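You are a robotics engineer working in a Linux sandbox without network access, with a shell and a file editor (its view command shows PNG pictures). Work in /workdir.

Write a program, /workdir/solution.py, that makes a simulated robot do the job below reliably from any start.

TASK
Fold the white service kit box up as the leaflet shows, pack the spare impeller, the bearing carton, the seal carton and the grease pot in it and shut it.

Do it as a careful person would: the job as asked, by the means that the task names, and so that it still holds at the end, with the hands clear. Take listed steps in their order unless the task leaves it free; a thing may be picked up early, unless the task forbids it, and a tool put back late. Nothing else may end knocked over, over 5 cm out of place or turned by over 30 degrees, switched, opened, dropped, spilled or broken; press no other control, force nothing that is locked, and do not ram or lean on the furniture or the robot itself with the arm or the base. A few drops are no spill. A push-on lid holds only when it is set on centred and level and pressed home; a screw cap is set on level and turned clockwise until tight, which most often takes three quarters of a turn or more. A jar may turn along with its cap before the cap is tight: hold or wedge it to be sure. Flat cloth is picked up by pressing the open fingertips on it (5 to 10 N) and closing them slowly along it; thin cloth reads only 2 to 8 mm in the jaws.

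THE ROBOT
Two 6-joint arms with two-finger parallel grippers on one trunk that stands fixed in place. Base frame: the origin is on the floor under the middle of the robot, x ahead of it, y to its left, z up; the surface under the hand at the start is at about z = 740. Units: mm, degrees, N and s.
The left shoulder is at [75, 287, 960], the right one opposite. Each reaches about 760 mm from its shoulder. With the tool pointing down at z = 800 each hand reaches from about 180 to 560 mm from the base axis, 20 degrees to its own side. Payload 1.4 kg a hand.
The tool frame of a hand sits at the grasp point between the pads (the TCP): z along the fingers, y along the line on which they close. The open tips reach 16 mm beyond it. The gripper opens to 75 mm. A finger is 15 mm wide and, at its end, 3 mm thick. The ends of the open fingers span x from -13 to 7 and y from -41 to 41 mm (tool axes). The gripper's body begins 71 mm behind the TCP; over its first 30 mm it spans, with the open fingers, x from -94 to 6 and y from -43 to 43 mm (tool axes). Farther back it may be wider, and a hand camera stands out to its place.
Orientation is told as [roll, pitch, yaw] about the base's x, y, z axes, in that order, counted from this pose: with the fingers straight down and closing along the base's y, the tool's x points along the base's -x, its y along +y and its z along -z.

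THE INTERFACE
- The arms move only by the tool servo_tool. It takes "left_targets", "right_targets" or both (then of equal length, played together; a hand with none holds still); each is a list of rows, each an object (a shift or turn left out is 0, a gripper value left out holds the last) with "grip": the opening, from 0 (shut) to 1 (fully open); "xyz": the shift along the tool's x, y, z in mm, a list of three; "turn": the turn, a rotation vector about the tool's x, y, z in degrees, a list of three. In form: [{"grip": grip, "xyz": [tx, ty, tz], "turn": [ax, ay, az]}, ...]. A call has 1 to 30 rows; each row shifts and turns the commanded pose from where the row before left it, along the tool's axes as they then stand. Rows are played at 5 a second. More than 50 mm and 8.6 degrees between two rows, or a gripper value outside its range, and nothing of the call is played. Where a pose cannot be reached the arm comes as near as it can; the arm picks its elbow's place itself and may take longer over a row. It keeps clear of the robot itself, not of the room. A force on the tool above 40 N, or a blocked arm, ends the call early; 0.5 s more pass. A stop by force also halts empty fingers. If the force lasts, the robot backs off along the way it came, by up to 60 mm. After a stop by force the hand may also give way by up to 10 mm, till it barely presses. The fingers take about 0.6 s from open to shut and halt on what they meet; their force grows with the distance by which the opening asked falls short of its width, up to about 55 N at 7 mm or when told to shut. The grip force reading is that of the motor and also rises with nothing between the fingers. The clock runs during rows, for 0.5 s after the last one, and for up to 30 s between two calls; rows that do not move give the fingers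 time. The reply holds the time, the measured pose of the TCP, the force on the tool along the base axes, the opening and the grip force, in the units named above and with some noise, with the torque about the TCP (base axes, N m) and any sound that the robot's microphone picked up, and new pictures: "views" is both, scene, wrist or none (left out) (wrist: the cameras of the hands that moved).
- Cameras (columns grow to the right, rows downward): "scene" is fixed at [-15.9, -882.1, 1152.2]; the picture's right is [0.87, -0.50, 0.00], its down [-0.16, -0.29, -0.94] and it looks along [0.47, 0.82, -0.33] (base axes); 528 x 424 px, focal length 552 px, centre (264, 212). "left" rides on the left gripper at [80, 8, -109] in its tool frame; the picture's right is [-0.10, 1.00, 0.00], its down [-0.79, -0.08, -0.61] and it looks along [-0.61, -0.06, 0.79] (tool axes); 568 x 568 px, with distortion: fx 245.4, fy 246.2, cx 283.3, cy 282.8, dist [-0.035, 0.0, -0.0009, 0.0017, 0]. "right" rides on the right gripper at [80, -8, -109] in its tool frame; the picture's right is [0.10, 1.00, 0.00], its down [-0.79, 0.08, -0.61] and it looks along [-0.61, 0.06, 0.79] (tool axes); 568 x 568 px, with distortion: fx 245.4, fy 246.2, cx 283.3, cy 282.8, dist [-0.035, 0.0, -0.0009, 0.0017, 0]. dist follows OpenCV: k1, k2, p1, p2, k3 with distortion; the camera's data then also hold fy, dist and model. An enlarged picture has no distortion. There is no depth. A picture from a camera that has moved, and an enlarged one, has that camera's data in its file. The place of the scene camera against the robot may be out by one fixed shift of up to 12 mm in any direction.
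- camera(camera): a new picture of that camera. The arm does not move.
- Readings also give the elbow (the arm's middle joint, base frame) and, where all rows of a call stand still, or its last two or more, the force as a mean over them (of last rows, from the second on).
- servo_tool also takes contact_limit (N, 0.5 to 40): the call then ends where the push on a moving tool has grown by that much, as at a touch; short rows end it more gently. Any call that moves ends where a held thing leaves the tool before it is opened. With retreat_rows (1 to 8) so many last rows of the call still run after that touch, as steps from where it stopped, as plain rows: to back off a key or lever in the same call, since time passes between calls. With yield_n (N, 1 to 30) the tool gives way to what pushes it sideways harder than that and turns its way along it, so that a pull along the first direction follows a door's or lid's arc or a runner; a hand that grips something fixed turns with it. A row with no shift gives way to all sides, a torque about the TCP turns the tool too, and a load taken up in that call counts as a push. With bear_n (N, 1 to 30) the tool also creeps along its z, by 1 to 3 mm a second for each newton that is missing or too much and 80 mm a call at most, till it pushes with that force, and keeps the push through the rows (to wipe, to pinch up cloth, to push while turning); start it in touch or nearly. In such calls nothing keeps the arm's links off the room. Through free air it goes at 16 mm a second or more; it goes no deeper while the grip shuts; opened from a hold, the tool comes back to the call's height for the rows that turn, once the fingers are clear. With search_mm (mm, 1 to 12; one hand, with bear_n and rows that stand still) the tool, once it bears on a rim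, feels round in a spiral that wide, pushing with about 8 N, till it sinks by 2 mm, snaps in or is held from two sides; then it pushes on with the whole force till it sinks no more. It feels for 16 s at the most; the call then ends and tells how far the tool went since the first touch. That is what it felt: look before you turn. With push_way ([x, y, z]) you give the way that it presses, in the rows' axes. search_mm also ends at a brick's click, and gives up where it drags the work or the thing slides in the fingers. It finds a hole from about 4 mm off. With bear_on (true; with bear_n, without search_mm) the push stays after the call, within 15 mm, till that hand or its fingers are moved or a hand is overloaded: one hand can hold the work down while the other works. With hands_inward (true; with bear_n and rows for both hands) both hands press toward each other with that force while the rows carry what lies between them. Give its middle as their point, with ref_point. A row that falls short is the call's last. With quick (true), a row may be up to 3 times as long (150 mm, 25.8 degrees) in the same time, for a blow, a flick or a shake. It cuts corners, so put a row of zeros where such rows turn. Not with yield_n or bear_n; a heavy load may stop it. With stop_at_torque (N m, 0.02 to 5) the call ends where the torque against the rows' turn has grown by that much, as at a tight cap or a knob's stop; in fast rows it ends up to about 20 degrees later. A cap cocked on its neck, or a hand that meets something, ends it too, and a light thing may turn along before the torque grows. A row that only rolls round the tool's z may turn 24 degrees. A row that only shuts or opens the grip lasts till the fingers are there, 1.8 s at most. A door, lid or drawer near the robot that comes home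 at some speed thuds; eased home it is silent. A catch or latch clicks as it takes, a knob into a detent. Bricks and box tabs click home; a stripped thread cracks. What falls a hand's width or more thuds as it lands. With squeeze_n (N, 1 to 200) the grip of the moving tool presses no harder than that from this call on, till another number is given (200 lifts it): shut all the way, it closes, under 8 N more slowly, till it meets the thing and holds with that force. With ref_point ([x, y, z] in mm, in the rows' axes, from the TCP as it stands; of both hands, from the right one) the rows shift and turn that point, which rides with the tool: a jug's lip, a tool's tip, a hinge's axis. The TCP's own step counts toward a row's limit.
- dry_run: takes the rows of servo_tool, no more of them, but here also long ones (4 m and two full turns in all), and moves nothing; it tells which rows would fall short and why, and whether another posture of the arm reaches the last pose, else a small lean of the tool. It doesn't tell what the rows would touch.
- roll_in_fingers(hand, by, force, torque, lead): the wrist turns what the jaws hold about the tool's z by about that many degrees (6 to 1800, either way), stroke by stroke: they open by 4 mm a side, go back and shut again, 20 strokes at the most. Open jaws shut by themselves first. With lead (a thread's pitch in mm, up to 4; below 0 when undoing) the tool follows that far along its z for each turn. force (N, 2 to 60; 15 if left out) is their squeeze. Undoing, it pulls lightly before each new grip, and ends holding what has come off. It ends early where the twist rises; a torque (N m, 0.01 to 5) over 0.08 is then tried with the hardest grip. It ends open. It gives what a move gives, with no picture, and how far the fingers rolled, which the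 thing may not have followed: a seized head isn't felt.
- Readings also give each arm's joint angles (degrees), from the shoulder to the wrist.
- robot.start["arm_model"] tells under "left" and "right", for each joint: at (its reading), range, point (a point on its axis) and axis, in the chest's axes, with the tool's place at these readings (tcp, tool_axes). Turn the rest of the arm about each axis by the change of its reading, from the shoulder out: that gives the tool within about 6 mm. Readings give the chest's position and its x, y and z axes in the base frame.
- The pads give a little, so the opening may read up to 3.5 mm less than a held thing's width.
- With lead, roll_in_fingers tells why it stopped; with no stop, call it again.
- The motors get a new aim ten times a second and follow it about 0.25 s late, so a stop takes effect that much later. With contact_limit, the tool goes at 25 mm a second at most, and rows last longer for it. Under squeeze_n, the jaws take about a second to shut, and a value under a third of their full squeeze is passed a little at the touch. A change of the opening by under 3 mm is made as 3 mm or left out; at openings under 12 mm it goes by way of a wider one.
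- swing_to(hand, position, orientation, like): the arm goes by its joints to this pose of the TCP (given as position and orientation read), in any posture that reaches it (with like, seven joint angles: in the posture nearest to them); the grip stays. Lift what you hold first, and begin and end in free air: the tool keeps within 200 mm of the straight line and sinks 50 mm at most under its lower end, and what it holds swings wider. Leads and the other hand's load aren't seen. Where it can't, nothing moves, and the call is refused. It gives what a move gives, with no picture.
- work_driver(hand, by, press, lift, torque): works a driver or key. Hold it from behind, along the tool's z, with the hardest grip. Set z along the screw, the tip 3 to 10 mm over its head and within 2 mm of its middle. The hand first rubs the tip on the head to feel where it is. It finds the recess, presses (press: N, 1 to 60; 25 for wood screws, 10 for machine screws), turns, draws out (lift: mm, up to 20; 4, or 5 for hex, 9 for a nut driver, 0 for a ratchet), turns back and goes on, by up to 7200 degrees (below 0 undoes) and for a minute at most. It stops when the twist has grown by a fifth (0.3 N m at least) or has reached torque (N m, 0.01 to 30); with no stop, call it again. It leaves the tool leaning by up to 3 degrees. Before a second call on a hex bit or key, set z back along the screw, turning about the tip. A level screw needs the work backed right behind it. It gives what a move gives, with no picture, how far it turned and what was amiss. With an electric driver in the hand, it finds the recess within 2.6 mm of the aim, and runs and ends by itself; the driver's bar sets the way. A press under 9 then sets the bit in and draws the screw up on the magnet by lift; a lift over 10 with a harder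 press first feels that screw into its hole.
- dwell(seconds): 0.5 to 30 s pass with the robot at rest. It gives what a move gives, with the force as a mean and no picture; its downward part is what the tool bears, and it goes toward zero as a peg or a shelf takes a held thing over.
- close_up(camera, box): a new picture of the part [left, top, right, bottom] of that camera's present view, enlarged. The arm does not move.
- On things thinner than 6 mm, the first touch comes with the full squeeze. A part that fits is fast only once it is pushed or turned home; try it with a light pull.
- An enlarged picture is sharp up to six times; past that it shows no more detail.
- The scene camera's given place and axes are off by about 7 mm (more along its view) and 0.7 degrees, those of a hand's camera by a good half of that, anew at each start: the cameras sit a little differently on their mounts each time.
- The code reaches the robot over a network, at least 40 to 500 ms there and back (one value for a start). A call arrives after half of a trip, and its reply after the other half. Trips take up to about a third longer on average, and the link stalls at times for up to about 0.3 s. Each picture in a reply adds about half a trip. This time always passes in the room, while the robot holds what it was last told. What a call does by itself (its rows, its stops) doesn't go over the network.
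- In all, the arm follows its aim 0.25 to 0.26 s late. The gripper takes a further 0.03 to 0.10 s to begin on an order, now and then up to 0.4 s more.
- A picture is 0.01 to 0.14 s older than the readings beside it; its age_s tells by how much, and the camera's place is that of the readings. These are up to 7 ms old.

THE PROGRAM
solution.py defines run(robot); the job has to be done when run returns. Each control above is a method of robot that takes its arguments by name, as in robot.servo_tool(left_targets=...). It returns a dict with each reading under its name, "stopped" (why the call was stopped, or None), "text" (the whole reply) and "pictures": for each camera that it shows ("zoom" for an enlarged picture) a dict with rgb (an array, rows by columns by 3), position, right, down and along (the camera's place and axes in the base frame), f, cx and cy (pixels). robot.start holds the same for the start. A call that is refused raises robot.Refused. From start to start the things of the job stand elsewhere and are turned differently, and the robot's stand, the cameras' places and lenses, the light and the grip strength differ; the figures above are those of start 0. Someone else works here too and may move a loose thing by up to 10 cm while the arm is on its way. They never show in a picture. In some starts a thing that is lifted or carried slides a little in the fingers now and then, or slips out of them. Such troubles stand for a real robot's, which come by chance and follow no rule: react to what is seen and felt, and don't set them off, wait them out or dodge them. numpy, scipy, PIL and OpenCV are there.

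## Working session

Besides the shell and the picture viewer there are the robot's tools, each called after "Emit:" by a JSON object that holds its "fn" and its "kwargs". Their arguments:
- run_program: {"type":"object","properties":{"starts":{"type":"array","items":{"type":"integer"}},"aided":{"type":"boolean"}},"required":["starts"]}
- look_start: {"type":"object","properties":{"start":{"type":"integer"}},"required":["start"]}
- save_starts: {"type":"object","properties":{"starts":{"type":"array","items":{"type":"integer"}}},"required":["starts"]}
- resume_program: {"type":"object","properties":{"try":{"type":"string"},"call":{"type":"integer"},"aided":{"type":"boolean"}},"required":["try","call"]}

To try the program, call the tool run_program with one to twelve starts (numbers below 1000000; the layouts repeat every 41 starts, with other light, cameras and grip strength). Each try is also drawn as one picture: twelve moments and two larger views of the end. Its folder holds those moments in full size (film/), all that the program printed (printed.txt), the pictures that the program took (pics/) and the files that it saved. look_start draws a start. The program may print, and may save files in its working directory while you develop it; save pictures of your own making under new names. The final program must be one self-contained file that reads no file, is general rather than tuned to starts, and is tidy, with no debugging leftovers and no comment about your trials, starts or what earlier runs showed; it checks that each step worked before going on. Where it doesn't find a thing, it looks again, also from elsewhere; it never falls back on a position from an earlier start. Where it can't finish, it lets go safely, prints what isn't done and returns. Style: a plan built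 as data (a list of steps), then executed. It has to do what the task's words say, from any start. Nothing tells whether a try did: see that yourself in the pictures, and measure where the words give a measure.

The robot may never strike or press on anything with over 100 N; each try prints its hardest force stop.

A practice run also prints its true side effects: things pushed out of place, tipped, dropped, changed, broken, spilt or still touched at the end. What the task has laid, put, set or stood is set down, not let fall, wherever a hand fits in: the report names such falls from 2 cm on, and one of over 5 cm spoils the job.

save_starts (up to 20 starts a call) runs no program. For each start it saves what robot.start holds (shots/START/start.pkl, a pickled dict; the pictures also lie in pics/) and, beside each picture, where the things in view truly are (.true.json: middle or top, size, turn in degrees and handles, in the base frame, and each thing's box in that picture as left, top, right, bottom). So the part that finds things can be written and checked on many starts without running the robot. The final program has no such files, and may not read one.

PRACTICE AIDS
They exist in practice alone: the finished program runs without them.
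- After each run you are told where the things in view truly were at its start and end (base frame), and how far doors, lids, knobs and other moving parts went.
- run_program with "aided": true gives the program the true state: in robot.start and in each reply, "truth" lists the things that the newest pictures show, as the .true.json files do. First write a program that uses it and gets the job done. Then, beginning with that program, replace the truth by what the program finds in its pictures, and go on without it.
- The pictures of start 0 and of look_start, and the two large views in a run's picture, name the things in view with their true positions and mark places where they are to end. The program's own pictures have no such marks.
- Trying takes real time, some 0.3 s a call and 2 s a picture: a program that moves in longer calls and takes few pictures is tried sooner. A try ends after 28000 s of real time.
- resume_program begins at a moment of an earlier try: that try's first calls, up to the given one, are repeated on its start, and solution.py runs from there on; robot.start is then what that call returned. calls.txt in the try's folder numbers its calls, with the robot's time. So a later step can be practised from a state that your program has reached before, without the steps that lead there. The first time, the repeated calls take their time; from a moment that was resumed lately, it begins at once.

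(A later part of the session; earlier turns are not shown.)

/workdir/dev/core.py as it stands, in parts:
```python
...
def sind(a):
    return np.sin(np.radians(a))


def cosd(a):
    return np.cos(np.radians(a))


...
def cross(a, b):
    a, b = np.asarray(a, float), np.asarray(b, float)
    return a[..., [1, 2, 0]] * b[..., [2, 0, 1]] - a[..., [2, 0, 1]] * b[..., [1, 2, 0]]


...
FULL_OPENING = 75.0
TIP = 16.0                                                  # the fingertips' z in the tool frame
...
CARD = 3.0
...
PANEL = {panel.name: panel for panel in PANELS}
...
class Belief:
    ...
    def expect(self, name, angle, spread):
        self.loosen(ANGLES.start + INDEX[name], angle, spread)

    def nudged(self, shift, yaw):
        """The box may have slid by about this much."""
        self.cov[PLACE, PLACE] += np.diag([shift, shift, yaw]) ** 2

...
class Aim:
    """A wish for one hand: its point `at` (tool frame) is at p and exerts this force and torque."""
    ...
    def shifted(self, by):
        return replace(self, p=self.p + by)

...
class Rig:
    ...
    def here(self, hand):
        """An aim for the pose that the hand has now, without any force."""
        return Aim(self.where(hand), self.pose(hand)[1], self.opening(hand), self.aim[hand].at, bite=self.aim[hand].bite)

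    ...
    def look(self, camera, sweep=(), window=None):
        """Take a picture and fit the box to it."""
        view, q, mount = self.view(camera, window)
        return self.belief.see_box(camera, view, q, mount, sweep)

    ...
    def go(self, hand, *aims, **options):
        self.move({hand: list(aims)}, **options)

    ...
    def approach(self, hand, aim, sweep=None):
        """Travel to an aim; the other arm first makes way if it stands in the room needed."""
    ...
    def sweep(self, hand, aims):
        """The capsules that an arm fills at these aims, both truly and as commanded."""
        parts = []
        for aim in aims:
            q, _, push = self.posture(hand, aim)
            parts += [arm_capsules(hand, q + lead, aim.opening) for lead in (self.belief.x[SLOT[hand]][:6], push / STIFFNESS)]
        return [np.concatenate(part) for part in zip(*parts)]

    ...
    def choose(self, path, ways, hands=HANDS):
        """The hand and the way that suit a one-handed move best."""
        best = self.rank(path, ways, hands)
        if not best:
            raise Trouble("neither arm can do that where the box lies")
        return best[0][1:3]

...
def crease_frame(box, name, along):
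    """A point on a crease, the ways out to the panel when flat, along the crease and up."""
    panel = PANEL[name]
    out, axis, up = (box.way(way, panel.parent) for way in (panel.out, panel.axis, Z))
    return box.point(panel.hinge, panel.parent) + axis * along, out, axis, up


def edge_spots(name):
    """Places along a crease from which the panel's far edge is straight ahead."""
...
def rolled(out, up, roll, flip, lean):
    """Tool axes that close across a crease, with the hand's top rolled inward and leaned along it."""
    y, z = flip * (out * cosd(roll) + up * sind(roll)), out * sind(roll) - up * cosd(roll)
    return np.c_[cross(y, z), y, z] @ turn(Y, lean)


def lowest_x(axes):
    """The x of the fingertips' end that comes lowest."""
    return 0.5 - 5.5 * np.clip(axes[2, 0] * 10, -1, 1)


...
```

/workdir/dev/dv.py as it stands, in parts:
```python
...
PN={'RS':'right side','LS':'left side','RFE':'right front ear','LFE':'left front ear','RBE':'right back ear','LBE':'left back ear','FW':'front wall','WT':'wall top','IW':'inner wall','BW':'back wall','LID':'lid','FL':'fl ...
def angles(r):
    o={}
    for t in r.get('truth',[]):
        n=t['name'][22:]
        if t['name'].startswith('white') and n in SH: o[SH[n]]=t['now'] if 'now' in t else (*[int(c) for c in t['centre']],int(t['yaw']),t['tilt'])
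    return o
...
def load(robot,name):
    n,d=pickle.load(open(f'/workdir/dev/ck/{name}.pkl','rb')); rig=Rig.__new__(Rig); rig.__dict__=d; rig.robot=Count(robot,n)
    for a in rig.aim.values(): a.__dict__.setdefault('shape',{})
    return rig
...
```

```bash
cd /workdir; cat src/p4_folding.py; cat dev/dv.py; cat dev/e15.py; cat dev/build.py
```

```text
# --------------------------------------------------------------------------- folding

CREASE_MOMENT = 1.35e-3     # N m for each mm of a crease's length, once it yields
CREASE_YIELD, CREASE_SET = 8.0, 0.55


def rest_after(angle):
    """The angle to which a crease springs back from this one."""
    return CREASE_SET * max(angle - CREASE_YIELD, 0)


def crease_moment(name, rest, angle):
    """The moment that holds a crease at an angle, N m."""
    share = np.clip((angle - rest) / (rest / CREASE_SET + CREASE_YIELD - rest), 0, 1)
    return CREASE_MOMENT * norm(PANEL[name].corners[1] - PANEL[name].corners[0]) * share


def crease_frame(box, name, along):
    """A point on a crease, the ways out to the panel when flat, along the crease and up."""
    panel = PANEL[name]
    out, axis, up = (box.way(way, panel.parent) for way in (panel.out, panel.axis, Z))
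    return box.point(panel.hinge, panel.parent) + axis * along, out, axis, up


def edge_spots(name):
    """Places along a crease from which the panel's far edge is straight ahead."""
    panel = PANEL[name]
    offsets = panel.corners - panel.hinge
    ends = offsets[offsets @ panel.out > panel.width - 0.5] @ panel.axis
    shares = (0.4, 0.6) if name == "inner wall" else (0.2, 0.5, 0.8)
    return [ends.min() + np.ptp(ends) * share for share in shares]


def rolled(out, up, roll, flip, lean):
    """Tool axes that close across a crease, with the hand's top rolled inward and leaned along it."""
    y, z = flip * (out * cosd(roll) + up * sind(roll)), out * sind(roll) - up * cosd(roll)
    return np.c_[cross(y, z), y, z] @ turn(Y, lean)


def lowest_x(axes):
    """The x of the fingertips' end that comes lowest."""
    return 0.5 - 5.5 * np.clip(axes[2, 0] * 10, -1, 1)


def pressing(spots, force, shape=None):
    """The path and its variants for shut fingers that press the card down at one of these spots."""
    def path(box, spot, heading, ahead, aside):
        axes = tool_axes(np.array([ahead, aside, -1]), turn(Z, heading) @ X)
        aim = Aim(box.point([*spot, CARD]), axes, 0, np.array([lowest_x(axes), 0, TIP]), -force * Z, shape=shape or {})
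        return [aim, aim.eased().shifted(60 * Z)]
    return path, product(spots, range(0, 360, 45), (-0.2, 0.1, 0.4), (-0.6, -0.3, 0, 0.3, 0.6))


class Hold:
    """While it lasts, the helping hand presses the card down, and the working hand is at its first aim."""

    def __init__(self, rig, path, ways, helping, helps):
        self.rig, self.path, self.helping = rig, path, helping
        self.hand, self.way, self.help = rig.choose_pair(path, ways, helping, helps)

    def __enter__(self):
        rig, helper = self.rig, other(self.hand)
        aims = self.path(rig.box, *self.way)
        rig.approach(self.hand, aims[0])
        rig.look(self.hand)
        press, above = self.helping(rig.box, *self.help)
        rig.travel(helper, above)
        rig.land({helper: press})
        rig.belief.nudged(1.5, 0.4)
        rig.look(self.hand)
        return self.hand, self.path(rig.box, *self.way)

    def __exit__(self, *trouble):
        rig, helper = self.rig, other(self.hand)
        rig.belief.nudged(3, 0.8)
        rig.go(helper, rig.aim[helper].eased(), rig.aim[helper].eased().shifted(70 * Z), step=20)


def observe(rig, hand, angles):
    """Look at creases that should have come to rest at about these angles."""
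    for name, angle in angles.items():
        rig.belief.expect(name, angle, 25)
    rig.look(hand, sweep=list(angles))


def lift_edge(rig, name):
    """Start a fold: one fingertip presses inside the crease, the other squeezes the edge, the hand rolls."""
    crease = "wall top" if name == "inner wall" else name
    width = (PANEL[name].hinge - PANEL[crease].hinge) @ PANEL[name].out + PANEL[name].width
    inside = FULL_OPENING - 6 - width

    def straddle(box, along, flip, lean, roll, press=0.0, lift=0.0, squeeze=False):
        hinge, out, _, up = crease_frame(box, crease, along)
        axes, opening = rolled(out, up, roll, flip, lean), FULL_OPENING - (9 + roll / 5) * squeeze
        force = lift * (up * cosd(roll) - out * sind(roll))
        tip = np.array([lowest_x(axes), -flip * (opening / 2 + np.clip(1.5 + roll / 3, 0, 3)), TIP])
        return Aim(hinge - out * inside + up * CARD / 2, axes, opening, tip, force - press * up,
                   cross(flip * axes[:, 1] * opening / 1000, force), (13 + roll / 5) * squeeze)

    def path(box, *way):
        return [straddle(box, *way, 30, 19, 5), straddle(box, *way, -3, 18), straddle(box, *way, -3).shifted(25 * Z)]

    def at(*state):
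        return straddle(rig.box, *way, *state).shifted(off)

    hand, way = rig.choose(path, product(edge_spots(name), (1, -1), (0,)))
    off = np.zeros(3)
    rig.approach(hand, at(-3).shifted(25 * Z), rig.sweep(hand, path(rig.box, *way)))
    rig.look(hand)
    for roll in (12, 21, 30):
        off = rig.land({hand: straddle(rig.box, *way, -3, 18)})[hand]
        rig.go(hand, at(-3, 18, 0, True), rest=3, squeeze_n=11)
        rig.go(hand, at(0, 20, 3, True), at(roll, 19, 5, True), swing=4)
        rig.go(hand, at(roll / 4, 15, 0, True), at(roll / 4, 8), at(roll / 4).shifted(6 * Z), rest=1)
    rig.go(hand, at(0).shifted(70 * Z), step=25, squeeze_n=200)
    rig.belief.nudged(5, 1)
    observe(rig, hand, {crease: 22})


def pushing(hinge, out, up, width, angle, roll, flip, lean, moment, depth=12):
    """Shut fingers that touch a panel's outside near its edge and push it round its crease."""
    axes = rolled(out, up, roll, flip, lean)
    radial, onward = out * cosd(angle) + up * sind(angle), up * cosd(angle) - out * sind(angle)
    fingers, across = out * sind(roll) - up * cosd(roll), flip * axes[:, 1]
    edge = hinge + radial * width - onward * CARD / 2
    if angle < 90 + roll:       # the edge lies against the fingers' flank
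        p, reach = edge + fingers * depth + across * 4.5, width
    else:
        p, reach = edge - radial * depth * 0.8 - onward * (1 + 3.5 * cosd(angle - 90 - roll)), width - depth * 0.8
    return Aim(p, axes, 0, np.array([lowest_x(axes), 0, TIP]), onward * moment / reach * 1000)


def fold_over(rig, name, angle, spots):
    """Push a lifted panel over to an angle while the other hand holds its parent down."""
    def path(box, along, flip, lean, roll):
        hinge, out, _, up = crease_frame(box, name, along)
        rest = box.angle(name)

        def at(a):
            aim = pushing(hinge, out, up, PANEL[name].width, a, roll * min(a / 90, 1), flip, lean, crease_moment(name, rest, a))
            return replace(aim, shape={name: a})
        beside = at(rest).shifted(9 * out)
        pushes = [at(a) for a in np.linspace(rest + 6, angle, 7)]
        back = [at(a) for a in np.linspace(angle, rest_after(angle), 4)[1:]]
        away = back[-1].eased().shifted(8 * out)
        return [beside.shifted(50 * Z), beside, *pushes, *[aim.eased() for aim in back], away.shifted(70 * Z)]

    ways = product(edge_spots(name), (1, -1), (-25, 0, 25, 45), (0, 20))
    with Hold(rig, path, ways, *pressing(spots, 17)) as (hand, aims):
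        rig.go(hand, *aims[:2])
        rig.follow(hand, aims[2:-4], limit=3)
        rig.go(hand, *aims[-4:], step=15)
    observe(rig, hand, {name: rest_after(angle)})


def twist_ear(rig, name, spots):
    """Pinch an ear from above and turn it round its crease while the other hand holds the base."""
    ear, side, last = PANEL[name], PANEL[name].parent, 145

    def path(box, flip, upright, lean, ahead):
        rest = box.angle(name)

        def at(a, opening=CARD):
            shape = {side: upright, name: a}
            bent = box.folded(shape)
            out, top = bent.way(ear.out, name), bent.way(PANEL[side].out, name)
            pinch = bent.point(ear.hinge + ear.out * (32 if flip < 0 else 36) + PANEL[side].out * 2, name)
            axes = tool_axes(-top * cosd(lean) + out * sind(lean), flip * out)
            torque = bent.way(ear.axis, name) * crease_moment(name, rest, a) * (opening == CARD)
            return Aim(pinch, axes, opening, torque=torque, bite=9 * (opening == CARD), shape=shape)
        first, final = replace(at(rest + ahead, 70), shape={}), at(rest_after(last), 30)
        return [first.backed(45), first, *[at(a) for a in np.linspace(rest + ahead, last, 6)],
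                at(rest_after(last)).eased(), final, final.backed(45)]

    ways = product((1, -1), (70, 85), (-20, 0, 20), (0, 25))
    with Hold(rig, path, ways, *pressing(spots, 12)) as (hand, aims):
        rig.go(hand, *aims[:2])
        rig.go(hand, aims[2], rest=3, squeeze_n=30)
        rig.go(hand, *aims[3:-3], swing=7, rest=1)
        rig.go(hand, *aims[-3:], swing=8, step=15, squeeze_n=200)
    observe(rig, hand, {name: rest_after(last), side: rig.box.angle(side)})


def drag(rig, goal, spots, force=12):
    """Slide the box over the table, pressing it down with both hands."""
    start = rig.box.place
    change = np.array(goal) - start
    change[2] = (change[2] + 180) % 360 - 180
    count = int(max(norm(change[:2]) / 20, abs(change[2]) / 5)) + 1

    def path(box, spot, heading, ahead, aside, count=1):
        axes = tool_axes(np.array([ahead, aside, -1]), turn(Z, heading) @ X)
        points = [Box(start + change * share, box.angles).point([*spot, CARD]) for share in np.linspace(0, 1, count + 1)]
        pull = unit(points[1] - points[0]) * 0.42 * force
        aims = [Aim(p, axes, 0, np.array([lowest_x(axes), 0, TIP]), pull - force * Z) for p in points]
        return [aims[0].eased().shifted(40 * Z), *aims, aims[-1].eased().shifted(40 * Z)]

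    ways = [list(product(part, range(0, 360, 90), (-0.2, 0.1, 0.4, 0.7), (-0.4, 0, 0.4))) for part in spots]
    hand, *chosen = rig.choose_pair(path, ways[0], path, ways[1])
    paths = {h: path(rig.box, *way, count) for h, way in zip((hand, other(hand)), chosen)}
    rig.approach(hand, paths[hand][0])
    rig.travel(other(hand), paths[other(hand)][0])
    rig.move({h: [aims[1].eased(), replace(aims[1], force=-force * Z), *aims[1:-1]] for h, aims in paths.items()}, step=8, rest=2)
    spots = [rig.where(h) for h in paths]
    rig.move({h: [rig.here(h), rig.here(h).shifted(60 * Z)] for h in paths}, step=20)
    before = [aims[1].p for aims in paths.values()]
    turned = atand(*(spots[1] - spots[0])[1::-1]) - atand(*(before[1] - before[0])[1::-1])
    middle = np.mean(spots, 0) + turn(Z, turned) @ (rig.box.origin - np.mean(before, 0))
    rig.belief.x[PLACE] = *middle[:2], start[2] + (turned + 180) % 360 - 180
    rig.belief.nudged(4 + 0.15 * norm(change[:2]), 2 + 0.15 * abs(change[2]))
    for h in paths:
        rig.look(h)
"""development helpers: counting robot, checkpoints, truth printing, overlays"""
import sys,pickle,os; sys.path.insert(0,'/workdir/dev')
from core import *
import core
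np.set_printoptions(precision=1,suppress=True,linewidth=170)
SH={'':'box','right side':'RS','left side':'LS','right front ear':'RFE','left front ear':'LFE','right back ear':'RBE','left back ear':'LBE','front wall':'FW','wall top':'WT','inner wall':'IW','back wall':'BW','lid':'LID','lid flap':'FL','right lid wing':'RW','left lid wing':'LW'}
PN={'RS':'right side','LS':'left side','RFE':'right front ear','LFE':'left front ear','RBE':'right back ear','LBE':'left back ear','FW':'front wall','WT':'wall top','IW':'inner wall','BW':'back wall','LID':'lid','FL':'flap','RW':'right wing','LW':'left wing'}
def angles(r):
    o={}
    for t in r.get('truth',[]):
        n=t['name'][22:]
        if t['name'].startswith('white') and n in SH: o[SH[n]]=t['now'] if 'now' in t else (*[int(c) for c in t['centre']],int(t['yaw']),t['tilt'])
    return o
class Count:
    def __init__(s,robot,n=0): s._r=robot; s.n=n; s.start=robot.start; s.Refused=robot.Refused; s.last=robot.start; s.shown={}
    def __getattr__(s,k):
        f=getattr(s._r,k)
        def g(**kw):
            s.n+=1; r=f(**kw); s.last=r
            if r.get('stopped') or (k=='servo_tool' and 'short' in r['text']): print('ODD',s.n,r.get('stopped'),[l for l in r['text'].split('\n') if 'short' in l])
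            snd=[l for l in r.get('text','').split('\n') if any(w in l for w in ('click','thud','crack','sound','heard'))]
            if snd: print('SOUND',s.n,snd)
            return r
        return g
def show(rig,only=None):
    a=angles(rig.robot.last); old=rig.robot.shown; o=' '.join(f'{k}={v}'.replace(' ','') if k=='box' else f'{k}={v:.0f}' for k,v in sorted(a.items()) if (v!=old.get(k) if k=='box' else abs(v-old.get(k,0))>.9))
    old.update({k:v for k,v in a.items() if k=='box' or abs(v-old.get(k,0))>.9}); return o
def rep(rig,tag,h=None):
    s=''
    if h: s=f'{rig.box.local(rig.where(h)).round()} e{(rig.box.axes.T@(rig.where(h)-rig.aim[h].p)).round()} F{(rig.box.axes.T@rig.felt(h)).round()} w{rig.opening(h):.0f}'
    print(tag,' '.join(s.replace('.','').split()),show(rig))
def save(rig,name):
    d={k:v for k,v in rig.__dict__.items() if k!='robot'}; d['reply']={k:v for k,v in rig.reply.items() if k!='pictures'}
    pickle.dump((rig.robot.n,d),open(f'/workdir/dev/ck/{name}.pkl','wb')); print('CK',name,os.path.basename(os.getcwd()),'call',rig.robot.n,'t',rig.reply['time'])
def load(robot,name):
    n,d=pickle.load(open(f'/workdir/dev/ck/{name}.pkl','rb')); rig=Rig.__new__(Rig); rig.__dict__=d; rig.robot=Count(robot,n)
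    for a in rig.aim.values(): a.__dict__.setdefault('shape',{})
    return rig
def fresh(robot):
    rig=Rig(Count(robot)); t=[t for t in robot.start['truth'] if t['name']=='white service kit box'][0]; rig.belief.x[PLACE]=*t['centre'][:2],t['yaw']; return rig
def snap(rig,c=(0,0,30),half=60):
    if not hasattr(rig,'sc'): rig.sc=rig.view('scene')[0]; rig.sc.rgb=None
    u=rig.sc.project(rig.box.point(c)); x0=np.clip(u[0]-half*1.245,0,528-2.49*half); y0=np.clip(u[1]-half,0,424-2*half)
    rig.robot.close_up(camera='scene',box=[int(x0),int(y0),int(x0+2.49*half),int(y0+2*half)])
_see=Belief.see_box; NV=[0]
def see(self,name,view,q,mount,sweep=()):
    r=_see(self,name,view,q,mount,sweep); im=cv2.resize(np.clip(view.rgb[...,::-1],0,255).astype(np.uint8),None,fx=1.5,fy=1.5)
    if hasattr(view,'marks'):
        for u,g in zip(view.project(view.marks[0]),view.marks[1]): cv2.circle(im,tuple(int(c*1.5+.75) for c in u),1,(0,200,0) if g else (0,0,255),-1)
    os.makedirs('fit',exist_ok=True); NV[0]+=1; cv2.imwrite(f'fit/{NV[0]:03d}_{name}{"" if r else "_X"}.jpg',im); return r
Belief.see_box=see
def park(rig,h): rig.travel(h,Aim(np.array([290,-400.*side_of(h),930]),turn(Z,-15*side_of(h))@DOWN,75))
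def calibrate(rig,h):
    s=side_of(h); c=rig.box.point([0,30,0])
    for k,(az,tilt,roll,d) in enumerate(((0,10,0,40),(-60,25,20,-10),(60,25,-25,20),(0,40,0,30),(80,15,25,-20))):
        out=unit((c-shoulder(h))*[1,1,0]); R=turn(cross(out,Z),tilt)@turn(out,roll*s)@tool_axes(-Z,turn(Z,az*s)@-out)
        rig.travel(h,Aim(c-out*(d+30)+Z*100,R,75))
        if k==0: rig.look_at_fingers(h)
        if not rig.look(h): print('look failed',h,k)
def straddle(B,name,along,d,phi,w,sgn,lean=0,press=0,lift=0,z=0,clamp=False):
    """inner fingertip d inside the crease of `name`, hand rolled inward by phi; sgn=+1: tool y points outward"""
    P=PANELS[INDEX[name]]; o,a,n=(B.way(v,P.parent) for v in (P.out,P.axis,Z)); h=B.point(P.hinge,P.parent)+a*along+n*1.5
    y=o*cosd(phi)+n*sind(phi); zt=o*sind(phi)-n*cosd(phi); R=np.c_[cross(sgn*y,zt),sgn*y,zt]@turn(Y,lean)
    x=0.5+np.clip(-np.sign(R[2,0])*abs(lean),-5.5,5.5)
    at=np.array([x,-sgn*(w/2+np.clip(1.5+phi/3,0,3)),TIP]); F=-zt*lift
    return Aim(h-o*d+n*z,R,w,at,-n*press+F,cross(y*w/1000,F),clamp)
def best_sgn(rig,h,f):
    return max((1,-1),key=lambda s:min(joint_room(rig.belief.link_angles(h,a.tcp,a.axes)) for a in f(s)))
def compliance(rig,h):
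    L=chain(h,rig.wished[h]); J=cross(L[2],rig.aim[h].p-L[3])
    return J.T@(J/STIFFNESS[:,None])/1000*np.pi/180
def lead(rig,h,aim,extra,cap=25,gain=0.8,**k):
    rig.go(h,replace(aim,force=aim.force+extra),**k); e=aim.p-rig.where(h)
    extra=extra+gain*np.linalg.solve(compliance(rig,h),e); return extra*min(1,cap/max(norm(extra),1e-6))
import itertools
def margins(rig,h,a,box=None,others=None):
    q=rig.belief.link_angles(h,a.tcp,a.axes); L=chain(h,q); push=cross(L[2],a.p-L[3])@a.force/1000+L[2]@a.torque
    c=q+push/STIFFNESS*1.1; off=rig.belief.x[SLOT[h]][:6]
    m={'joint':min(joint_room(q),joint_room(c)),'lag':(72-norm(chain(h,c)[0]-L[0]))/2}
    if m['joint']<-10: return m
    sc,rad=arm_capsules(h,c,a.opening); seg,rad=arm_capsules(h,q+off,a.opening); m['body']=min(body_room(sc,rad),body_room(seg,rad))/1.5
    pts=(seg[:,0]+(seg[:,1]-seg[:,0])*np.linspace(0,1,5)[:,None,None]).reshape(-1,3); r=np.tile(rad,5); far=(pts-a.tcp)@a.axes[:,2]<-12
    m['table']=(pts[far,2]-r[far]).min()-TABLE
    m['leaf']=(np.maximum(np.maximum(0.9*(575+0.45*(pts[:,2]-TABLE)-pts[:,0]),pts[:,2]-1020),abs(pts[:,1])-380)-r).min()/1.5
    if box is not None: m['card']=(box.distance(pts[far])-r[far]).min()*2
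    if others is not None: m['arm']=min((segment_gaps(s,others[0])-rad[:,None]-others[1]).min() for s in (seg,sc))/2
    return m
def pick(rig,cands,others=None,tag=''):
    """cands: iterable of (key,hand,[(aim,box)])"""
    best=None
    for key,h,path in cands:
        M={}
        for a,b in path:
            for k,v in margins(rig,h,a,b,others).items(): M[k]=min(M.get(k,99),v)
            s=-8*np.log(sum(np.exp(-v/8) for v in M.values()))
            if best and s<best[0]: break
        else: best=s,key,h,path,M
    print('pick',tag,best[1],best[2],{k:int(v) for k,v in best[4].items() if v<12}); return best[1:4]
def swept(rig,h,aims):
    S=[]
    for a in aims:
        q=rig.belief.link_angles(h,a.tcp,a.axes); L=chain(h,q); push=cross(L[2],a.p-L[3])@a.force/1000
        S+=[arm_capsules(h,q,a.opening),arm_capsules(h,q+push/STIFFNESS,a.opening)]
    return [np.concatenate(p) for p in zip(*S)]
def holder(rig,g,spots,F,others,box=None):
    def c():
        for sp,az,tx,ty in itertools.product(spots,range(0,360,45),(-.2,0,.2,.4),(-.2,0,.2,.4)):
            yield (sp,az,tx,ty),g,[(Aim(rig.box.point([*sp,3]),tool_axes([tx,ty*side_of(g),-1],turn(Z,az)@X),0,force=-F*Z),box or rig.box)]
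    return pick(rig,c(),others,'hold')[2][0][0]
def press(rig,g,a):
    b=replace(a,force=0*Z); rig.travel(g,b.shifted(60*Z)); rig.go(g,b,a)
def unpress(rig,g):
    b=replace(rig.aim[g],force=0*Z); rig.go(g,b,b.shifted(70*Z),step=20)
def cmp(rig,tag=''):
    """belief against truth, with a fresh scene picture for the truth"""
    rig.robot.camera(camera='scene'); a=angles(rig.robot.last); B=rig.box; old=rig.robot.shown; o=[]
    for k,v in sorted(a.items()):
        if k=='box': o.append('d(%.0f,%.0f,%.1f)'%(B.place[0]-v[0],B.place[1]-v[1],(B.place[2]-v[3]+180)%360-180)+f'@{v[0]},{v[1]},{v[3]}'+(f' tilt{v[4]}' if v[4] else '')); continue
        b=B.angle(PN[k])
        if abs(v-old.get(k,0))>1.5 or abs(b-v)>5: o.append(f'{k}={v:.0f}/{b:.0f}'); old[k]=v
    print(f't{rig.reply["time"]:.0f}',tag,*o)
def do(rig,f,*a,**k):
    f(rig,*a,**k); cmp(rig,f.__name__+' '+(a[0] if a and isinstance(a[0],str) else ''))
BASE=[(u,v) for u in (-35,0,35) for v in (-55,55)]
LID=[(u,v) for u in (-30,30) for v in (170,200)]
EARH=[(0,v) for v in (-120,-50,50,120)]
DRAG=[[(u,v) for u in (-50,0,50) for v in (-120,-50)],[(u,v) for u in (-50,0,50) for v in (160,220)]]
_play=Rig.play; LAST={}
def play(self,poses,rows_per_call,**o):
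    try: _play(self,poses,rows_per_call,**o)
    finally:
        if isinstance(self.robot,Count):
            B=self.box; s=f'{self.robot.n} {sys._getframe(3 if sys._getframe(2).f_code.co_name=="go" else 2).f_code.co_name[:9]}'
            for h in poses:
                a=self.aim[h]; p,R=self.pose(h); f=lambda v:','.join(f'{c:.0f}' for c in v)
                s+=f' {h[0]}@{f(B.local(self.where(h)))} e{f(B.axes.T@(self.where(h)-a.p))} r{f(B.axes.T@rotvec(R@a.axes.T))} F{f(B.axes.T@self.felt(h))} w{self.opening(h):.0f}/{self.reply[h+"_finger_force"]:.0f}'
            for k,v in angles(self.robot.last).items():
                if k=='box':
                    if k not in LAST or max(abs(np.subtract(v,LAST[k])))>1.5: s+=f' box{f(v)}'; LAST[k]=v
                elif abs(v-LAST.get(k,0))>1.2: s+=f' {k}={v:.0f}'; LAST[k]=v
            pickle.dump((self.robot.n,{h:(poses[h][-1][:2],self.read_pose(h),self.felt(h),self.reply[h+'_ft_torque'],self.heading[h].copy(),self.aim[h].force) for h in poses},self.reply['stopped']),open('raw.pkl','ab'))
            open('log.txt','a').write(s.replace('-0,','0,').replace('-0 ','0 ')+'\n')
Rig.play=play
_cp=Rig.choose_pair; _ch=Rig.choose
def cp(self,*a): r=_cp(self,*a); open('log.txt','a').write(f'  pair {r}\n'.replace('np.float64','')); return r
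def ch(self,*a): r=_ch(self,*a); open('log.txt','a').write(f'  choose {r}\n'.replace('np.float64','')); return r
Rig.choose_pair=cp; Rig.choose=ch
import sys; sys.path.insert(0,'/workdir/dev')
from dv import *
def run(robot):
    rig=load(robot,'canon')
    for n in ('right side','left side','right wing','left wing','flap','inner wall'):
        try: do(rig,lift_edge,n)
        except Trouble as t:
            print(n,t)
            for h in HANDS: rig.go(h,replace(rig.here(h),opening=75,bite=0).shifted(60*Z))
import glob,sys
def source(): return ''.join(open(f).read() for f in sorted(glob.glob('/workdir/src/p*.py')))
if __name__=='__main__':
    open('/workdir/dev/core.py','w').write(source())
```

View /workdir/start0/pics/000_scene.png

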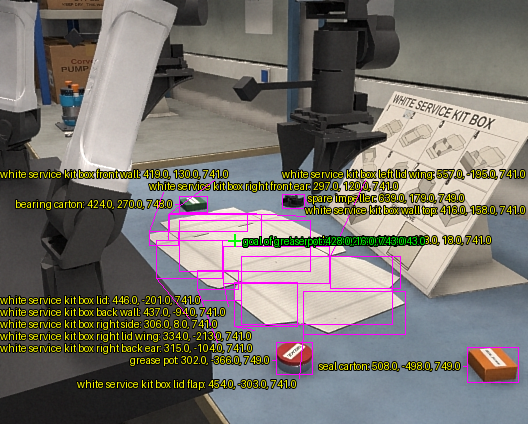

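```bash
cd /workdir; cat runs/028_start0/log.txt | cut -c1-170; ls runs/028_start0 view; cat dev/lg
```

```text
  choose ('right', ((-49.79999999999804), 1, 0))
49 travel l@107,-382,192 e2,-1,2 r0,0,0 F-1,-1,2 w74/0 box397,17,742,-179,0
50 travel r@80,44,28 e2,-6,0 r0,0,1 F-1,-1,0 w75/0
52 land r@83,49,3 e5,0,0 r1,0,0 F1,-1,-9 w75/0
53 land r@83,49,4 e-1,0,1 r0,0,0 F6,1,-16 w74/0
54 lift_edge r@85,49,3 e2,0,0 r1,-1,0 F-1,1,-20 w63/12 box395,18,741,-179,0
55 lift_edge r@84,49,2 e1,0,-1 r1,0,0 F-2,-1,-15 w62/8 RS=18
56 lift_edge r@87,51,8 e4,2,-1 r1,-1,0 F0,-1,1 w75/0 RS=4
57 land r@85,50,2 e6,0,-1 r0,-1,0 F-1,0,-8 w75/0
58 land r@84,49,4 e-1,0,1 r0,0,0 F6,1,-18 w74/0
59 lift_edge r@87,49,3 e2,0,1 r1,-1,0 F-1,0,-19 w63/14 box392,18,741,-179,0
60 lift_edge r@85,49,-1 e0,0,-3 r0,-1,0 F-1,-2,-14 w49/0 RS=8
61 lift_edge r@88,50,8 e4,1,-1 r0,-1,0 F1,1,1 w74/0
62 land r@86,51,3 e8,2,0 r1,-1,0 F1,0,-8 w74/0
63 land r@85,51,4 e-1,0,2 r0,0,0 F6,2,-16 w74/0
64 lift_edge r@88,51,3 e2,0,0 r1,-1,0 F-1,-1,-21 w62/15
65 lift_edge r@90,52,0 e4,1,-2 r1,-1,0 F-3,-2,-16 w54/3 RS=47
66 lift_edge r@89,52,7 e3,0,-2 r0,-1,0 F-1,-1,1 w75/0 box399,19,741,-180,0 RS=19
67 lift_edge r@87,50,74 e1,-1,1 r0,0,-1 F1,2,0 w75/0
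  choose ('right', ((49.799999999998064), 1, 0))
71 travel r@-74,49,28 e4,-1,0 r0,-1,0 F-5,-2,-1 w75/0
73 land r@-77,47,3 e2,-3,0 r0,-1,-1 F1,-2,-9 w75/0
74 land r@-78,48,4 e-1,1,1 r0,0,0 F-4,-3,-21 w74/0
75 lift_edge r@-83,48,3 e-6,1,-1 r0,1,-1 F4,0,-16 w63/6
76 lift_edge r@-78,49,1 e-2,2,-2 r1,1,-1 F2,0,-13 w50/0
77 lift_edge r@-78,50,8 e-1,3,-2 r0,-1,0 F1,0,1 w75/0
78 land r@-85,43,2 e-7,-7,-1 r-1,2,0 F3,0,-5 w75/0
79 land r@-87,42,5 e-2,-1,3 r0,0,0 F-4,-2,-23 w74/0
80 lift_edge r@-87,43,3 e-2,0,1 r0,0,0 F1,0,-15 w56/2
81 lift_edge r@-85,43,2 e0,0,0 r0,0,0 F4,1,-12 w54/7 box400,19,741,180,0 LS=27
82 lift_edge r@-84,43,9 e1,0,1 r0,-1,0 F1,1,1 w75/0 LS=10
83 land r@-82,45,2 e-4,-5,-1 r-1,1,0 F0,-1,-4 w75/0
84 land r@-83,44,4 e-1,-1,2 r0,0,0 F-7,-3,-20 w74/0
85 lift_edge r@-86,45,3 e-4,0,1 r0,1,-1 F-1,-2,-12 w56/8
86 lift_edge r@-111,48,16 e0,0,0 r0,0,0 F0,-1,-4 w46/9 box394,19,741,179,0 LS=40
87 run l@107,-383,258 e-1,0,0 r0,0,0 F-2,-2,1 w74/0
88 run r@-108,47,71 e4,-1,-6 r0,-2,1 F0,0,1 w75/0 box389,18,741,179,0 LS=18
  choose ('right', ((12.069999999998714), 1, 0))
91 travel r@65,209,26 e0,0,-2 r0,0,0 F0,0,-1 w75/0
93 land r@67,209,6 e2,0,3 r0,-1,1 F1,0,-9 w74/0
94 land r@69,210,6 e2,1,0 r0,-1,1 F7,0,-13 w74/0
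95 lift_edge r@72,208,4 e6,-1,-2 r0,-3,1 F0,-1,-18 w58/5
96 lift_edge r@69,208,1 e2,-1,-5 r0,-1,0 F0,0,-11 w48/0
97 lift_edge r@65,208,14 e-1,-1,2 r0,0,0 F0,-1,1 w75/0
98 land r@74,214,4 e9,5,1 r1,-2,0 F1,0,-11 w75/0
99 land r@75,215,5 e1,0,1 r0,-1,0 F5,1,-19 w74/0
100 lift_edge r@81,213,3 e7,-1,0 r0,-3,0 F0,2,-21 w59/5
101 lift_edge r@77,214,-1 e3,-1,-5 r0,-1,0 F-3,-1,-11 w44/0 box387,18,742,179,0
102 lift_edge r@75,215,10 e1,1,0 r0,-1,0 F0,0,2 w75/0
103 land r@72,213,5 e7,4,1 r0,-2,0 F1,1,-11 w75/0
104 land r@73,214,6 e1,1,1 r0,-1,0 F5,1,-17 w74/0
105 lift_edge r@78,213,4 e6,-1,-1 r0,-3,0 F1,1,-21 w58/7
106 lift_edge r@75,213,-2 e3,-1,-6 r0,-1,0 F-3,-1,-12 w42/0
107 lift_edge r@73,214,12 e1,0,1 r0,0,0 F0,0,1 w75/0
108 lift_edge r@70,213,77 e-2,0,3 r-1,0,0 F1,0,0 w75/0
  choose ('right', ((43.66999999999863), -1, 0))
111 travel r@-64,267,28 e1,2,0 r0,-1,0 F-4,0,0 w75/0
113 land r@-64,263,5 e1,-2,2 r0,-1,0 F-2,2,-9 w75/0
114 land r@-64,263,4 e0,-1,-1 r0,0,-1 F-2,0,-16 w74/0
115 lift_edge r@-69,262,3 e-5,-1,-2 r-1,1,-1 F2,-1,-16 w64/8
116 lift_edge r@-63,261,1 e1,-2,-3 r-1,0,-1 F1,0,-12 w50/0
117 lift_edge r@-65,264,10 e-1,0,0 r-1,0,0 F-1,0,1 w74/0
118 land r@-73,262,2 e-7,-3,-1 r-1,1,1 F-2,0,-5 w74/0
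119 land r@-73,262,5 e0,0,2 r0,0,0 F-8,-1,-21 w74/0
120 lift_edge r@-75,261,3 e-3,-1,1 r0,1,-1 F1,-1,-16 w56/2
121 lift_edge r@-72,259,0 e1,-2,-3 r-1,0,0 F2,1,-12 w43/0 LW=8
122 lift_edge r@-74,261,8 e-2,0,-1 r0,0,0 F1,-1,1 w75/0
123 land r@-71,262,2 e-6,-2,-1 r-1,1,0 F-2,0,-4 w75/0
124 land r@-71,264,4 e0,1,2 r0,0,0 F-7,-1,-22 w74/0
125 lift_edge r@-74,262,3 e-3,0,0 r0,1,0 F2,0,-17 w55/0
126 lift_edge r@-71,260,-2 e0,-3,-4 r-1,-1,0 F4,0,-11 w40/0 box384,21,742,178,0
127 lift_edge r@-71,262,4 e0,0,-4 r0,-1,1 F0,0,2 w74/0
128 lift_edge r@-81,259,71 e-9,-4,-2 r-1,2,0 F-2,-1,0 w74/0
  choose ('right', ((45.059999999997885), -1, 0))
131 travel r@44,273,27 e-1,-1,-1 r0,0,0 F2,0,0 w74/0
133 land r@45,275,5 e0,1,2 r0,0,0 F0,0,-7 w74/0
134 land r@46,274,4 e0,0,-1 r0,0,0 F2,3,-13 w74/0
135 lift_edge r@46,279,3 e1,5,-2 r1,0,0 F1,-1,-13 w65/11 box384,18,742,177,0
136 lift_edge r@45,276,1 e0,2,-3 r1,-1,-1 F-1,1,-11 w50/0 FL=5
137 lift_edge r@44,276,12 e-1,2,2 r0,0,0 F0,0,1 w75/0
138 land r@45,277,3 e0,3,0 r1,-1,0 F0,1,-7 w74/0
139 land r@46,278,3 e0,0,0 r1,0,0 F1,5,-22 w74/0
140 lift_edge r@46,282,3 e0,4,0 r1,0,0 F1,-2,-17 w68/13 box384,15,742,178,0
141 lift_edge r@45,278,1 e-1,1,-3 r1,0,0 F0,-1,-12 w52/0 FL=14
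142 lift_edge r@45,277,11 e-1,0,1 r0,0,0 F0,1,2 w74/0
143 land r@45,275,3 e0,1,0 r1,0,0 F1,1,-9 w74/0
144 land r@46,276,3 e0,0,0 r1,0,0 F0,5,-21 w74/0
145 lift_edge r@46,281,3 e0,5,0 r1,0,0 F-1,-2,-21 w71/7 box383,13,742,178,0
146 lift_edge r@45,278,1 e0,3,-2 r0,0,0 F-1,-3,-12 w52/1 box384,18,742,178,0 FL=64
147 lift_edge r@45,278,10 e0,3,1 r0,0,0 F1,0,2 w75/0 box386,27,742,178,0 FL=31
148 lift_edge r@41,276,75 e-5,1,2 r0,1,0 F1,0,1 w75/0
  choose ('left', ((-18.159999999999243), 1, 0))
152 travel l@21,-120,26 e3,4,-2 r0,-1,0 F1,0,-1 w74/0
154 land l@21,-120,3 e3,4,0 r0,0,0 F1,0,-8 w74/0
155 land l@20,-119,1 e0,1,-1 r-1,0,0 F2,-1,-20 w74/0
156 lift_edge l@21,-124,1 e0,-4,-2 r-1,0,0 F-3,3,-18 w73/9
157 lift_edge l@21,-123,2 e0,-3,-1 r-1,0,0 F-1,1,-15 w70/8 IW=10 WT=11
158 lift_edge l@24,-120,9 e4,1,1 r0,-1,0 F0,0,1 w75/0 IW=1 WT=1
159 land l@20,-125,2 e1,-1,-1 r-1,0,0 F0,0,-6 w75/0
160 land l@20,-125,2 e0,0,0 r-1,0,0 F1,-6,-19 w74/0
161 lift_edge l@20,-130,1 e0,-5,0 r-1,0,0 F-1,2,-20 w67/7 box386,30,742,177,0
162 lift_edge l@20,-128,-2 e0,-3,-4 r-1,0,0 F-2,2,-13 w48/0 box386,27,742,177,0 IW=-1
163 lift_edge l@23,-129,7 e3,-4,-1 r0,-1,0 F-1,0,2 w75/0
164 land l@19,-125,2 e1,-1,-1 r0,0,0 F0,0,-8 w75/0
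165 land l@19,-126,2 e0,0,1 r-1,0,0 F0,-4,-22 w74/0
166 lift_edge l@19,-130,1 e0,-5,0 r-1,0,0 F0,1,-22 w66/14 box386,30,741,177,0
167 lift_edge l@20,-130,0 e1,-4,-2 r-1,-1,0 F-1,4,-15 w56/0 box387,27,742,177,0 WT=6
168 lift_edge l@21,-127,7 e2,-1,0 r0,0,0 F0,0,1 w74/0
169 lift_edge l@15,-124,76 e-4,2,4 r0,1,0 F1,-1,1 w74/0
runs/028_start0:
calls.txt
film
film.png
fit
log.txt
pics
printed.txt
raw.pkl
solution.py

view:
a.png
b.png
leaf.png
scenes0.png
scenes1.png
#!/bin/bash
# usage: lg [run prefix] ; prints log without travel lines
d=$(ls -d /workdir/runs/${1:-0}* | tail -1); grep -v " travel " $d/log.txt
```

```bash
cd /workdir; cat > dev/pp.py <<'E'
from dv import *
KEY={v:k for k,v in PN.items()}
def tr(rig,name): return angles(rig.robot.last).get(KEY[name],np.nan)
class P:
    def __init__(s,rig,name,hand=None,way=None):
        s.rig,s.name=rig,name; s.crease='wall top' if name=='inner wall' else name
        s.width=(PANEL[name].hinge-PANEL[s.crease].hinge)@PANEL[name].out+PANEL[name].width; s.inside=FULL_OPENING-7-s.width; s.off=np.zeros(3)
        def path(box,*w): return [s.straddle(box,*w,20,19,5),s.straddle(box,*w,-3,18),s.straddle(box,*w,-3).shifted(25*Z)]
        s.hand,s.way=(hand,way) if hand else rig.choose(path,product(edge_spots(name),(1,-1),(0,)))
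        rig.approach(s.hand,s.at(-3).shifted(25*Z),rig.sweep(s.hand,path(rig.box,*s.way))); rig.look(s.hand)
    def straddle(s,box,along,flip,lean,roll,press=0.,lift=0.,bite=0,bias=0.):
        hinge,out,_,up=crease_frame(box,s.crease,along)
        axes,opening=rolled(out,up,roll,flip,lean),FULL_OPENING-(7+max(roll,0)**2/150)*(bite>0)
        force=lift*(up*cosd(roll)-out*sind(roll))
        tip=np.array([lowest_x(axes),-flip*(opening/2+np.clip(1.5+roll/3,0,3)),TIP])
        return Aim(hinge-out*s.inside+up*CARD/2,axes,opening,tip,force-press*up-bias*out,cross(flip*axes[:,1]*opening/1000,force),bite)
    def at(s,*a,**k): return s.straddle(s.rig.box,*s.way,*a,**k).shifted(s.off)
    def land(s,press):
        s.off=s.rig.land({s.hand:s.straddle(s.rig.box,*s.way,-3,press)})[s.hand]
    def st(s): r=s.rig; return f'{tr(r,s.crease):.1f}/{r.opening(s.hand):.1f}/{r.reply[s.hand+"_finger_force"]:.0f}'
    def release(s,roll,press):
        s.rig.go(s.hand,s.at(roll/4,press*.8,0,20),s.at(roll/4,8),s.at(roll/4).shifted(8*Z),s.at(-3).shifted(12*Z),rest=1)
E
cat > solution.py <<'E'
import sys; sys.path.insert(0,'/workdir/dev')
from pp import *
def run(robot):
    rig=load(robot,'canon')
    p=P(rig,'right wing'); h=p.hand
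    for press,sq,bias in ((20,8,0),(20,8,5),(20,11,5),(20,14,5),(26,14,6),(26,18,6)):
        try:
            p.land(press)
            rig.go(h,p.at(-3,press,0,20,bias),rest=3,squeeze_n=sq); o=[p.st()]
            rig.go(h,p.at(0,press,3,20,bias),p.at(5,press,5,20,bias),swing=4); o.append(p.st())
            for k in range(3):
                rig.reply=rig.robot.dwell(seconds=1); o.append(p.st())
            p.release(5,press); print(press,sq,bias,*o,'rest',p.st())
            rig.go(h,p.at(-3).shifted(40*Z)); rig.belief.nudged(5,1); rig.belief.expect(p.crease,tr(rig,p.crease),1); rig.look(h)
        except Trouble as t:
            print(press,sq,bias,t); rig.go(h,replace(rig.here(h),opening=75,bite=0).shifted(40*Z))
E
```

```text
(no output)
```

Emit:
{"fn": "resume_program", "kwargs": {"try": "027_start0", "call": 48, "aided": true}}

```text
start 0: the program ran to its end; ended at 185 s after 49 calls; force stops 1, the hardest at 40 N; side effects: none; picture: runs/029_start0/film.png
truly, at the start (base frame, mm): white service kit box middle [428.0, 18.0, 741.0], turned -175.0 degrees; spare impeller middle [639.0, 179.0, 749.0], turned 109.0 degrees; white service kit box inside top [428.0, 16.0, 743.0], turned -175.0 degrees; bearing carton middle [424.0, 270.0, 748.0], turned -92.0 degrees; seal carton middle [508.0, -498.0, 749.0], turned -111.0 degrees; grease pot middle [302.0, -366.0, 749.0], turned -155.0 degrees; white service kit box right lid wing middle [334.0, -213.0, 741.0], turned to 0.0 degrees (shut 90.0, open 0.0); white service kit box lid middle [446.0, -201.0, 741.0], turned to 0.0 degrees (shut 90.0, open 0.0); white service kit box lid flap middle [454.0, -303.0, 741.0], turned to 0.0 degrees (shut 90.0, open 0.0); white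 service kit box right back ear middle [315.0, -104.0, 741.0], turned to 0.0 degrees (shut 90.0, open 0.0); white service kit box right front ear middle [297.0, 120.0, 741.0], turned to -0.0 degrees (shut 90.0, open 0.0); white service kit box back wall middle [437.0, -94.0, 741.0], turned to -0.0 degrees (shut 90.0, open 0.0); white service kit box right side middle [306.0, 8.0, 741.0], turned to 0.0 degrees (shut 90.0, open 0.0); white service kit box left lid wing middle [557.0, -195.0, 741.0], turned to 0.0 degrees (shut 90.0, open 0.0); white service kit box front wall middle [419.0, 130.0, 741.0], turned to -0.0 degrees (shut 90.0, open 0.0); white service kit box wall top middle [416.0, 158.0, 741.0], turned to -0.0 degrees (shut 90.0, open 0.0)
truly, at the end (base frame, mm): white service kit box middle [383.0, 17.0, 742.0], turned 177.0 degrees; spare impeller middle [639.0, 179.0, 749.0], turned 109.0 degrees; white service kit box inside top [383.0, 16.0, 743.0], turned 177.0 degrees; bearing carton middle [424.0, 270.0, 748.0], turned -92.0 degrees; seal carton middle [508.0, -498.0, 749.0], turned -111.0 degrees; grease pot middle [302.0, -366.0, 749.0], turned -155.0 degrees; white service kit box right lid wing middle [260.0, -200.0, 742.0], turned to 0.3 degrees (shut 90.0, open 0.0); white service kit box front wall middle [388.0, 130.0, 742.0], turned to -0.0 degrees (shut 90.0, open 0.0); white service kit box wall top middle [389.0, 158.0, 742.0], turned to 0.5 degrees (shut 90.0, open 0.0); white service kit box inner wall middle [391.0, 187.0, 742.0], turned to -0.0 degrees (shut 90.0, open 0.0); white service kit box right back ear middle [255.0, -88.0, 742.0], turned to 0.0 degrees (shut 90.0, open 0.0); white service kit box right front ear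 middle [266.0, 136.0, 742.0], turned to 0.1 degrees (shut 90.0, open 0.0); white service kit box lid middle [372.0, -202.0, 741.0], turned to 0.0 degrees (shut 90.0, open 0.0); white service kit box right side middle [261.0, 23.0, 742.0], turned to 0.1 degrees (shut 90.0, open 0.0); white service kit box lid flap middle [367.0, -304.0, 742.0], turned to 0.4 degrees (shut 90.0, open 0.0); white service kit box back wall middle [377.0, -95.0, 741.0], turned to 0.0 degrees (shut 90.0, open 0.0)
truly, parts that move: white service kit box right lid wing turns from 90 (shut) to 0 (open) degrees: 0 at the start, 0 to 11.3 on the way, 0.3 at the end; white service kit box lid turns from 90 (shut) to 0 (open) degrees: 0 at the start, 0 to 0.1 on the way, 0 at the end; white service kit box lid flap turns from 90 (shut) to 0 (open) degrees: 0 at the start, 0 to 0.4 on the way, 0.4 at the end; white service kit box right back ear turns from 90 (shut) to 0 (open) degrees: 0 at the start, 0 to 0 on the way, 0 at the end; white service kit box right front ear turns from 90 (shut) to 0 (open) degrees: -0 at the start, -0 to 0.1 on the way, 0.1 at the end; white service kit box back wall turns from 90 (shut) to 0 (open) degrees: -0 at the start, -0.1 to -0 on the way, 0 at the end; white service kit box right side turns from 90 (shut) to 0 (open) degrees: 0 at the start, 0 to 0.1 on the way, 0.1 at the end; white service kit box left lid wing turns from 90 (shut) to 0 (open) degrees: 0 at the start, 0 to 0.3 on the way, 0.3 at the end
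20 8 0 0.4/59.6/15 10.4/58.1/4 10.4/58.1/5 10.4/58.1/4 10.4/58.1/4 rest 0.3/74.5/0
20 8 5 0.5/58.7/22 10.7/58.3/5 11.0/58.3/4 11.0/58.3/4 11.0/58.3/4 rest 0.5/74.9/0
20 11 5 0.7/59.6/22 11.0/59.0/9 11.2/59.0/9 11.2/59.0/9 11.3/59.0/9 rest 0.6/74.5/0
20 14 5 0.6/58.0/14 10.4/57.4/12 10.8/57.4/11 10.9/57.2/11 10.9/57.2/11 rest 0.3/75.1/0
ODD 93 stopped in row 3 (right hand): the force on the tool passed its limit at 40 N (the readings are from after the stop); the commanded pose is now the measured one []
26 14 6 stopped in row 3 (right hand): the force on the tool passed its limit at 40 N (the readings are from after the stop); the commanded pose is now the measured one
ODD 96 None ["right hand out of reach, approached as far as the arm can: row 6 (row 6: the arm would meet the robot's body; short by 4.0 mm and 1.0 degrees)"]
26 18 6 a move fell short
```

```bash
cd /workdir
cat > solution.py <<'E'
import sys; sys.path.insert(0,'/workdir/dev')
from pp import *
def run(robot):
    rig=load(robot,'canon')
    for name,press,sq,bias in (('right wing',20,16,4),('left wing',20,16,4),('flap',20,20,4),('right side',20,13,4),('left side',20,20,4),('inner wall',20,16,4)):
        try:
            p=P(rig,name); h=p.hand
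            p.land(press)
            rig.go(h,p.at(-3,press,0,35,bias),rest=3,squeeze_n=8); o=[p.st()]
            for roll in (5,10,15,20,25,30):
                rig.go(h,p.at(roll,press,5,35,bias),swing=4,squeeze_n=sq); o.append(p.st())
                if tr(rig,p.crease)<roll*.8: break
            p.release(roll,press); print(name,press,sq,bias,*o,'rest',p.st())
            rig.go(h,p.at(-3).shifted(70*Z)); rig.belief.nudged(5,1); rig.belief.expect(p.crease,tr(rig,p.crease),1); rig.look(h)
        except Trouble as t:
            print(name,*o,t); rig.go(h,replace(rig.here(h),opening=75,bite=0).shifted(60*Z))
E
```

```text
(no output)
```

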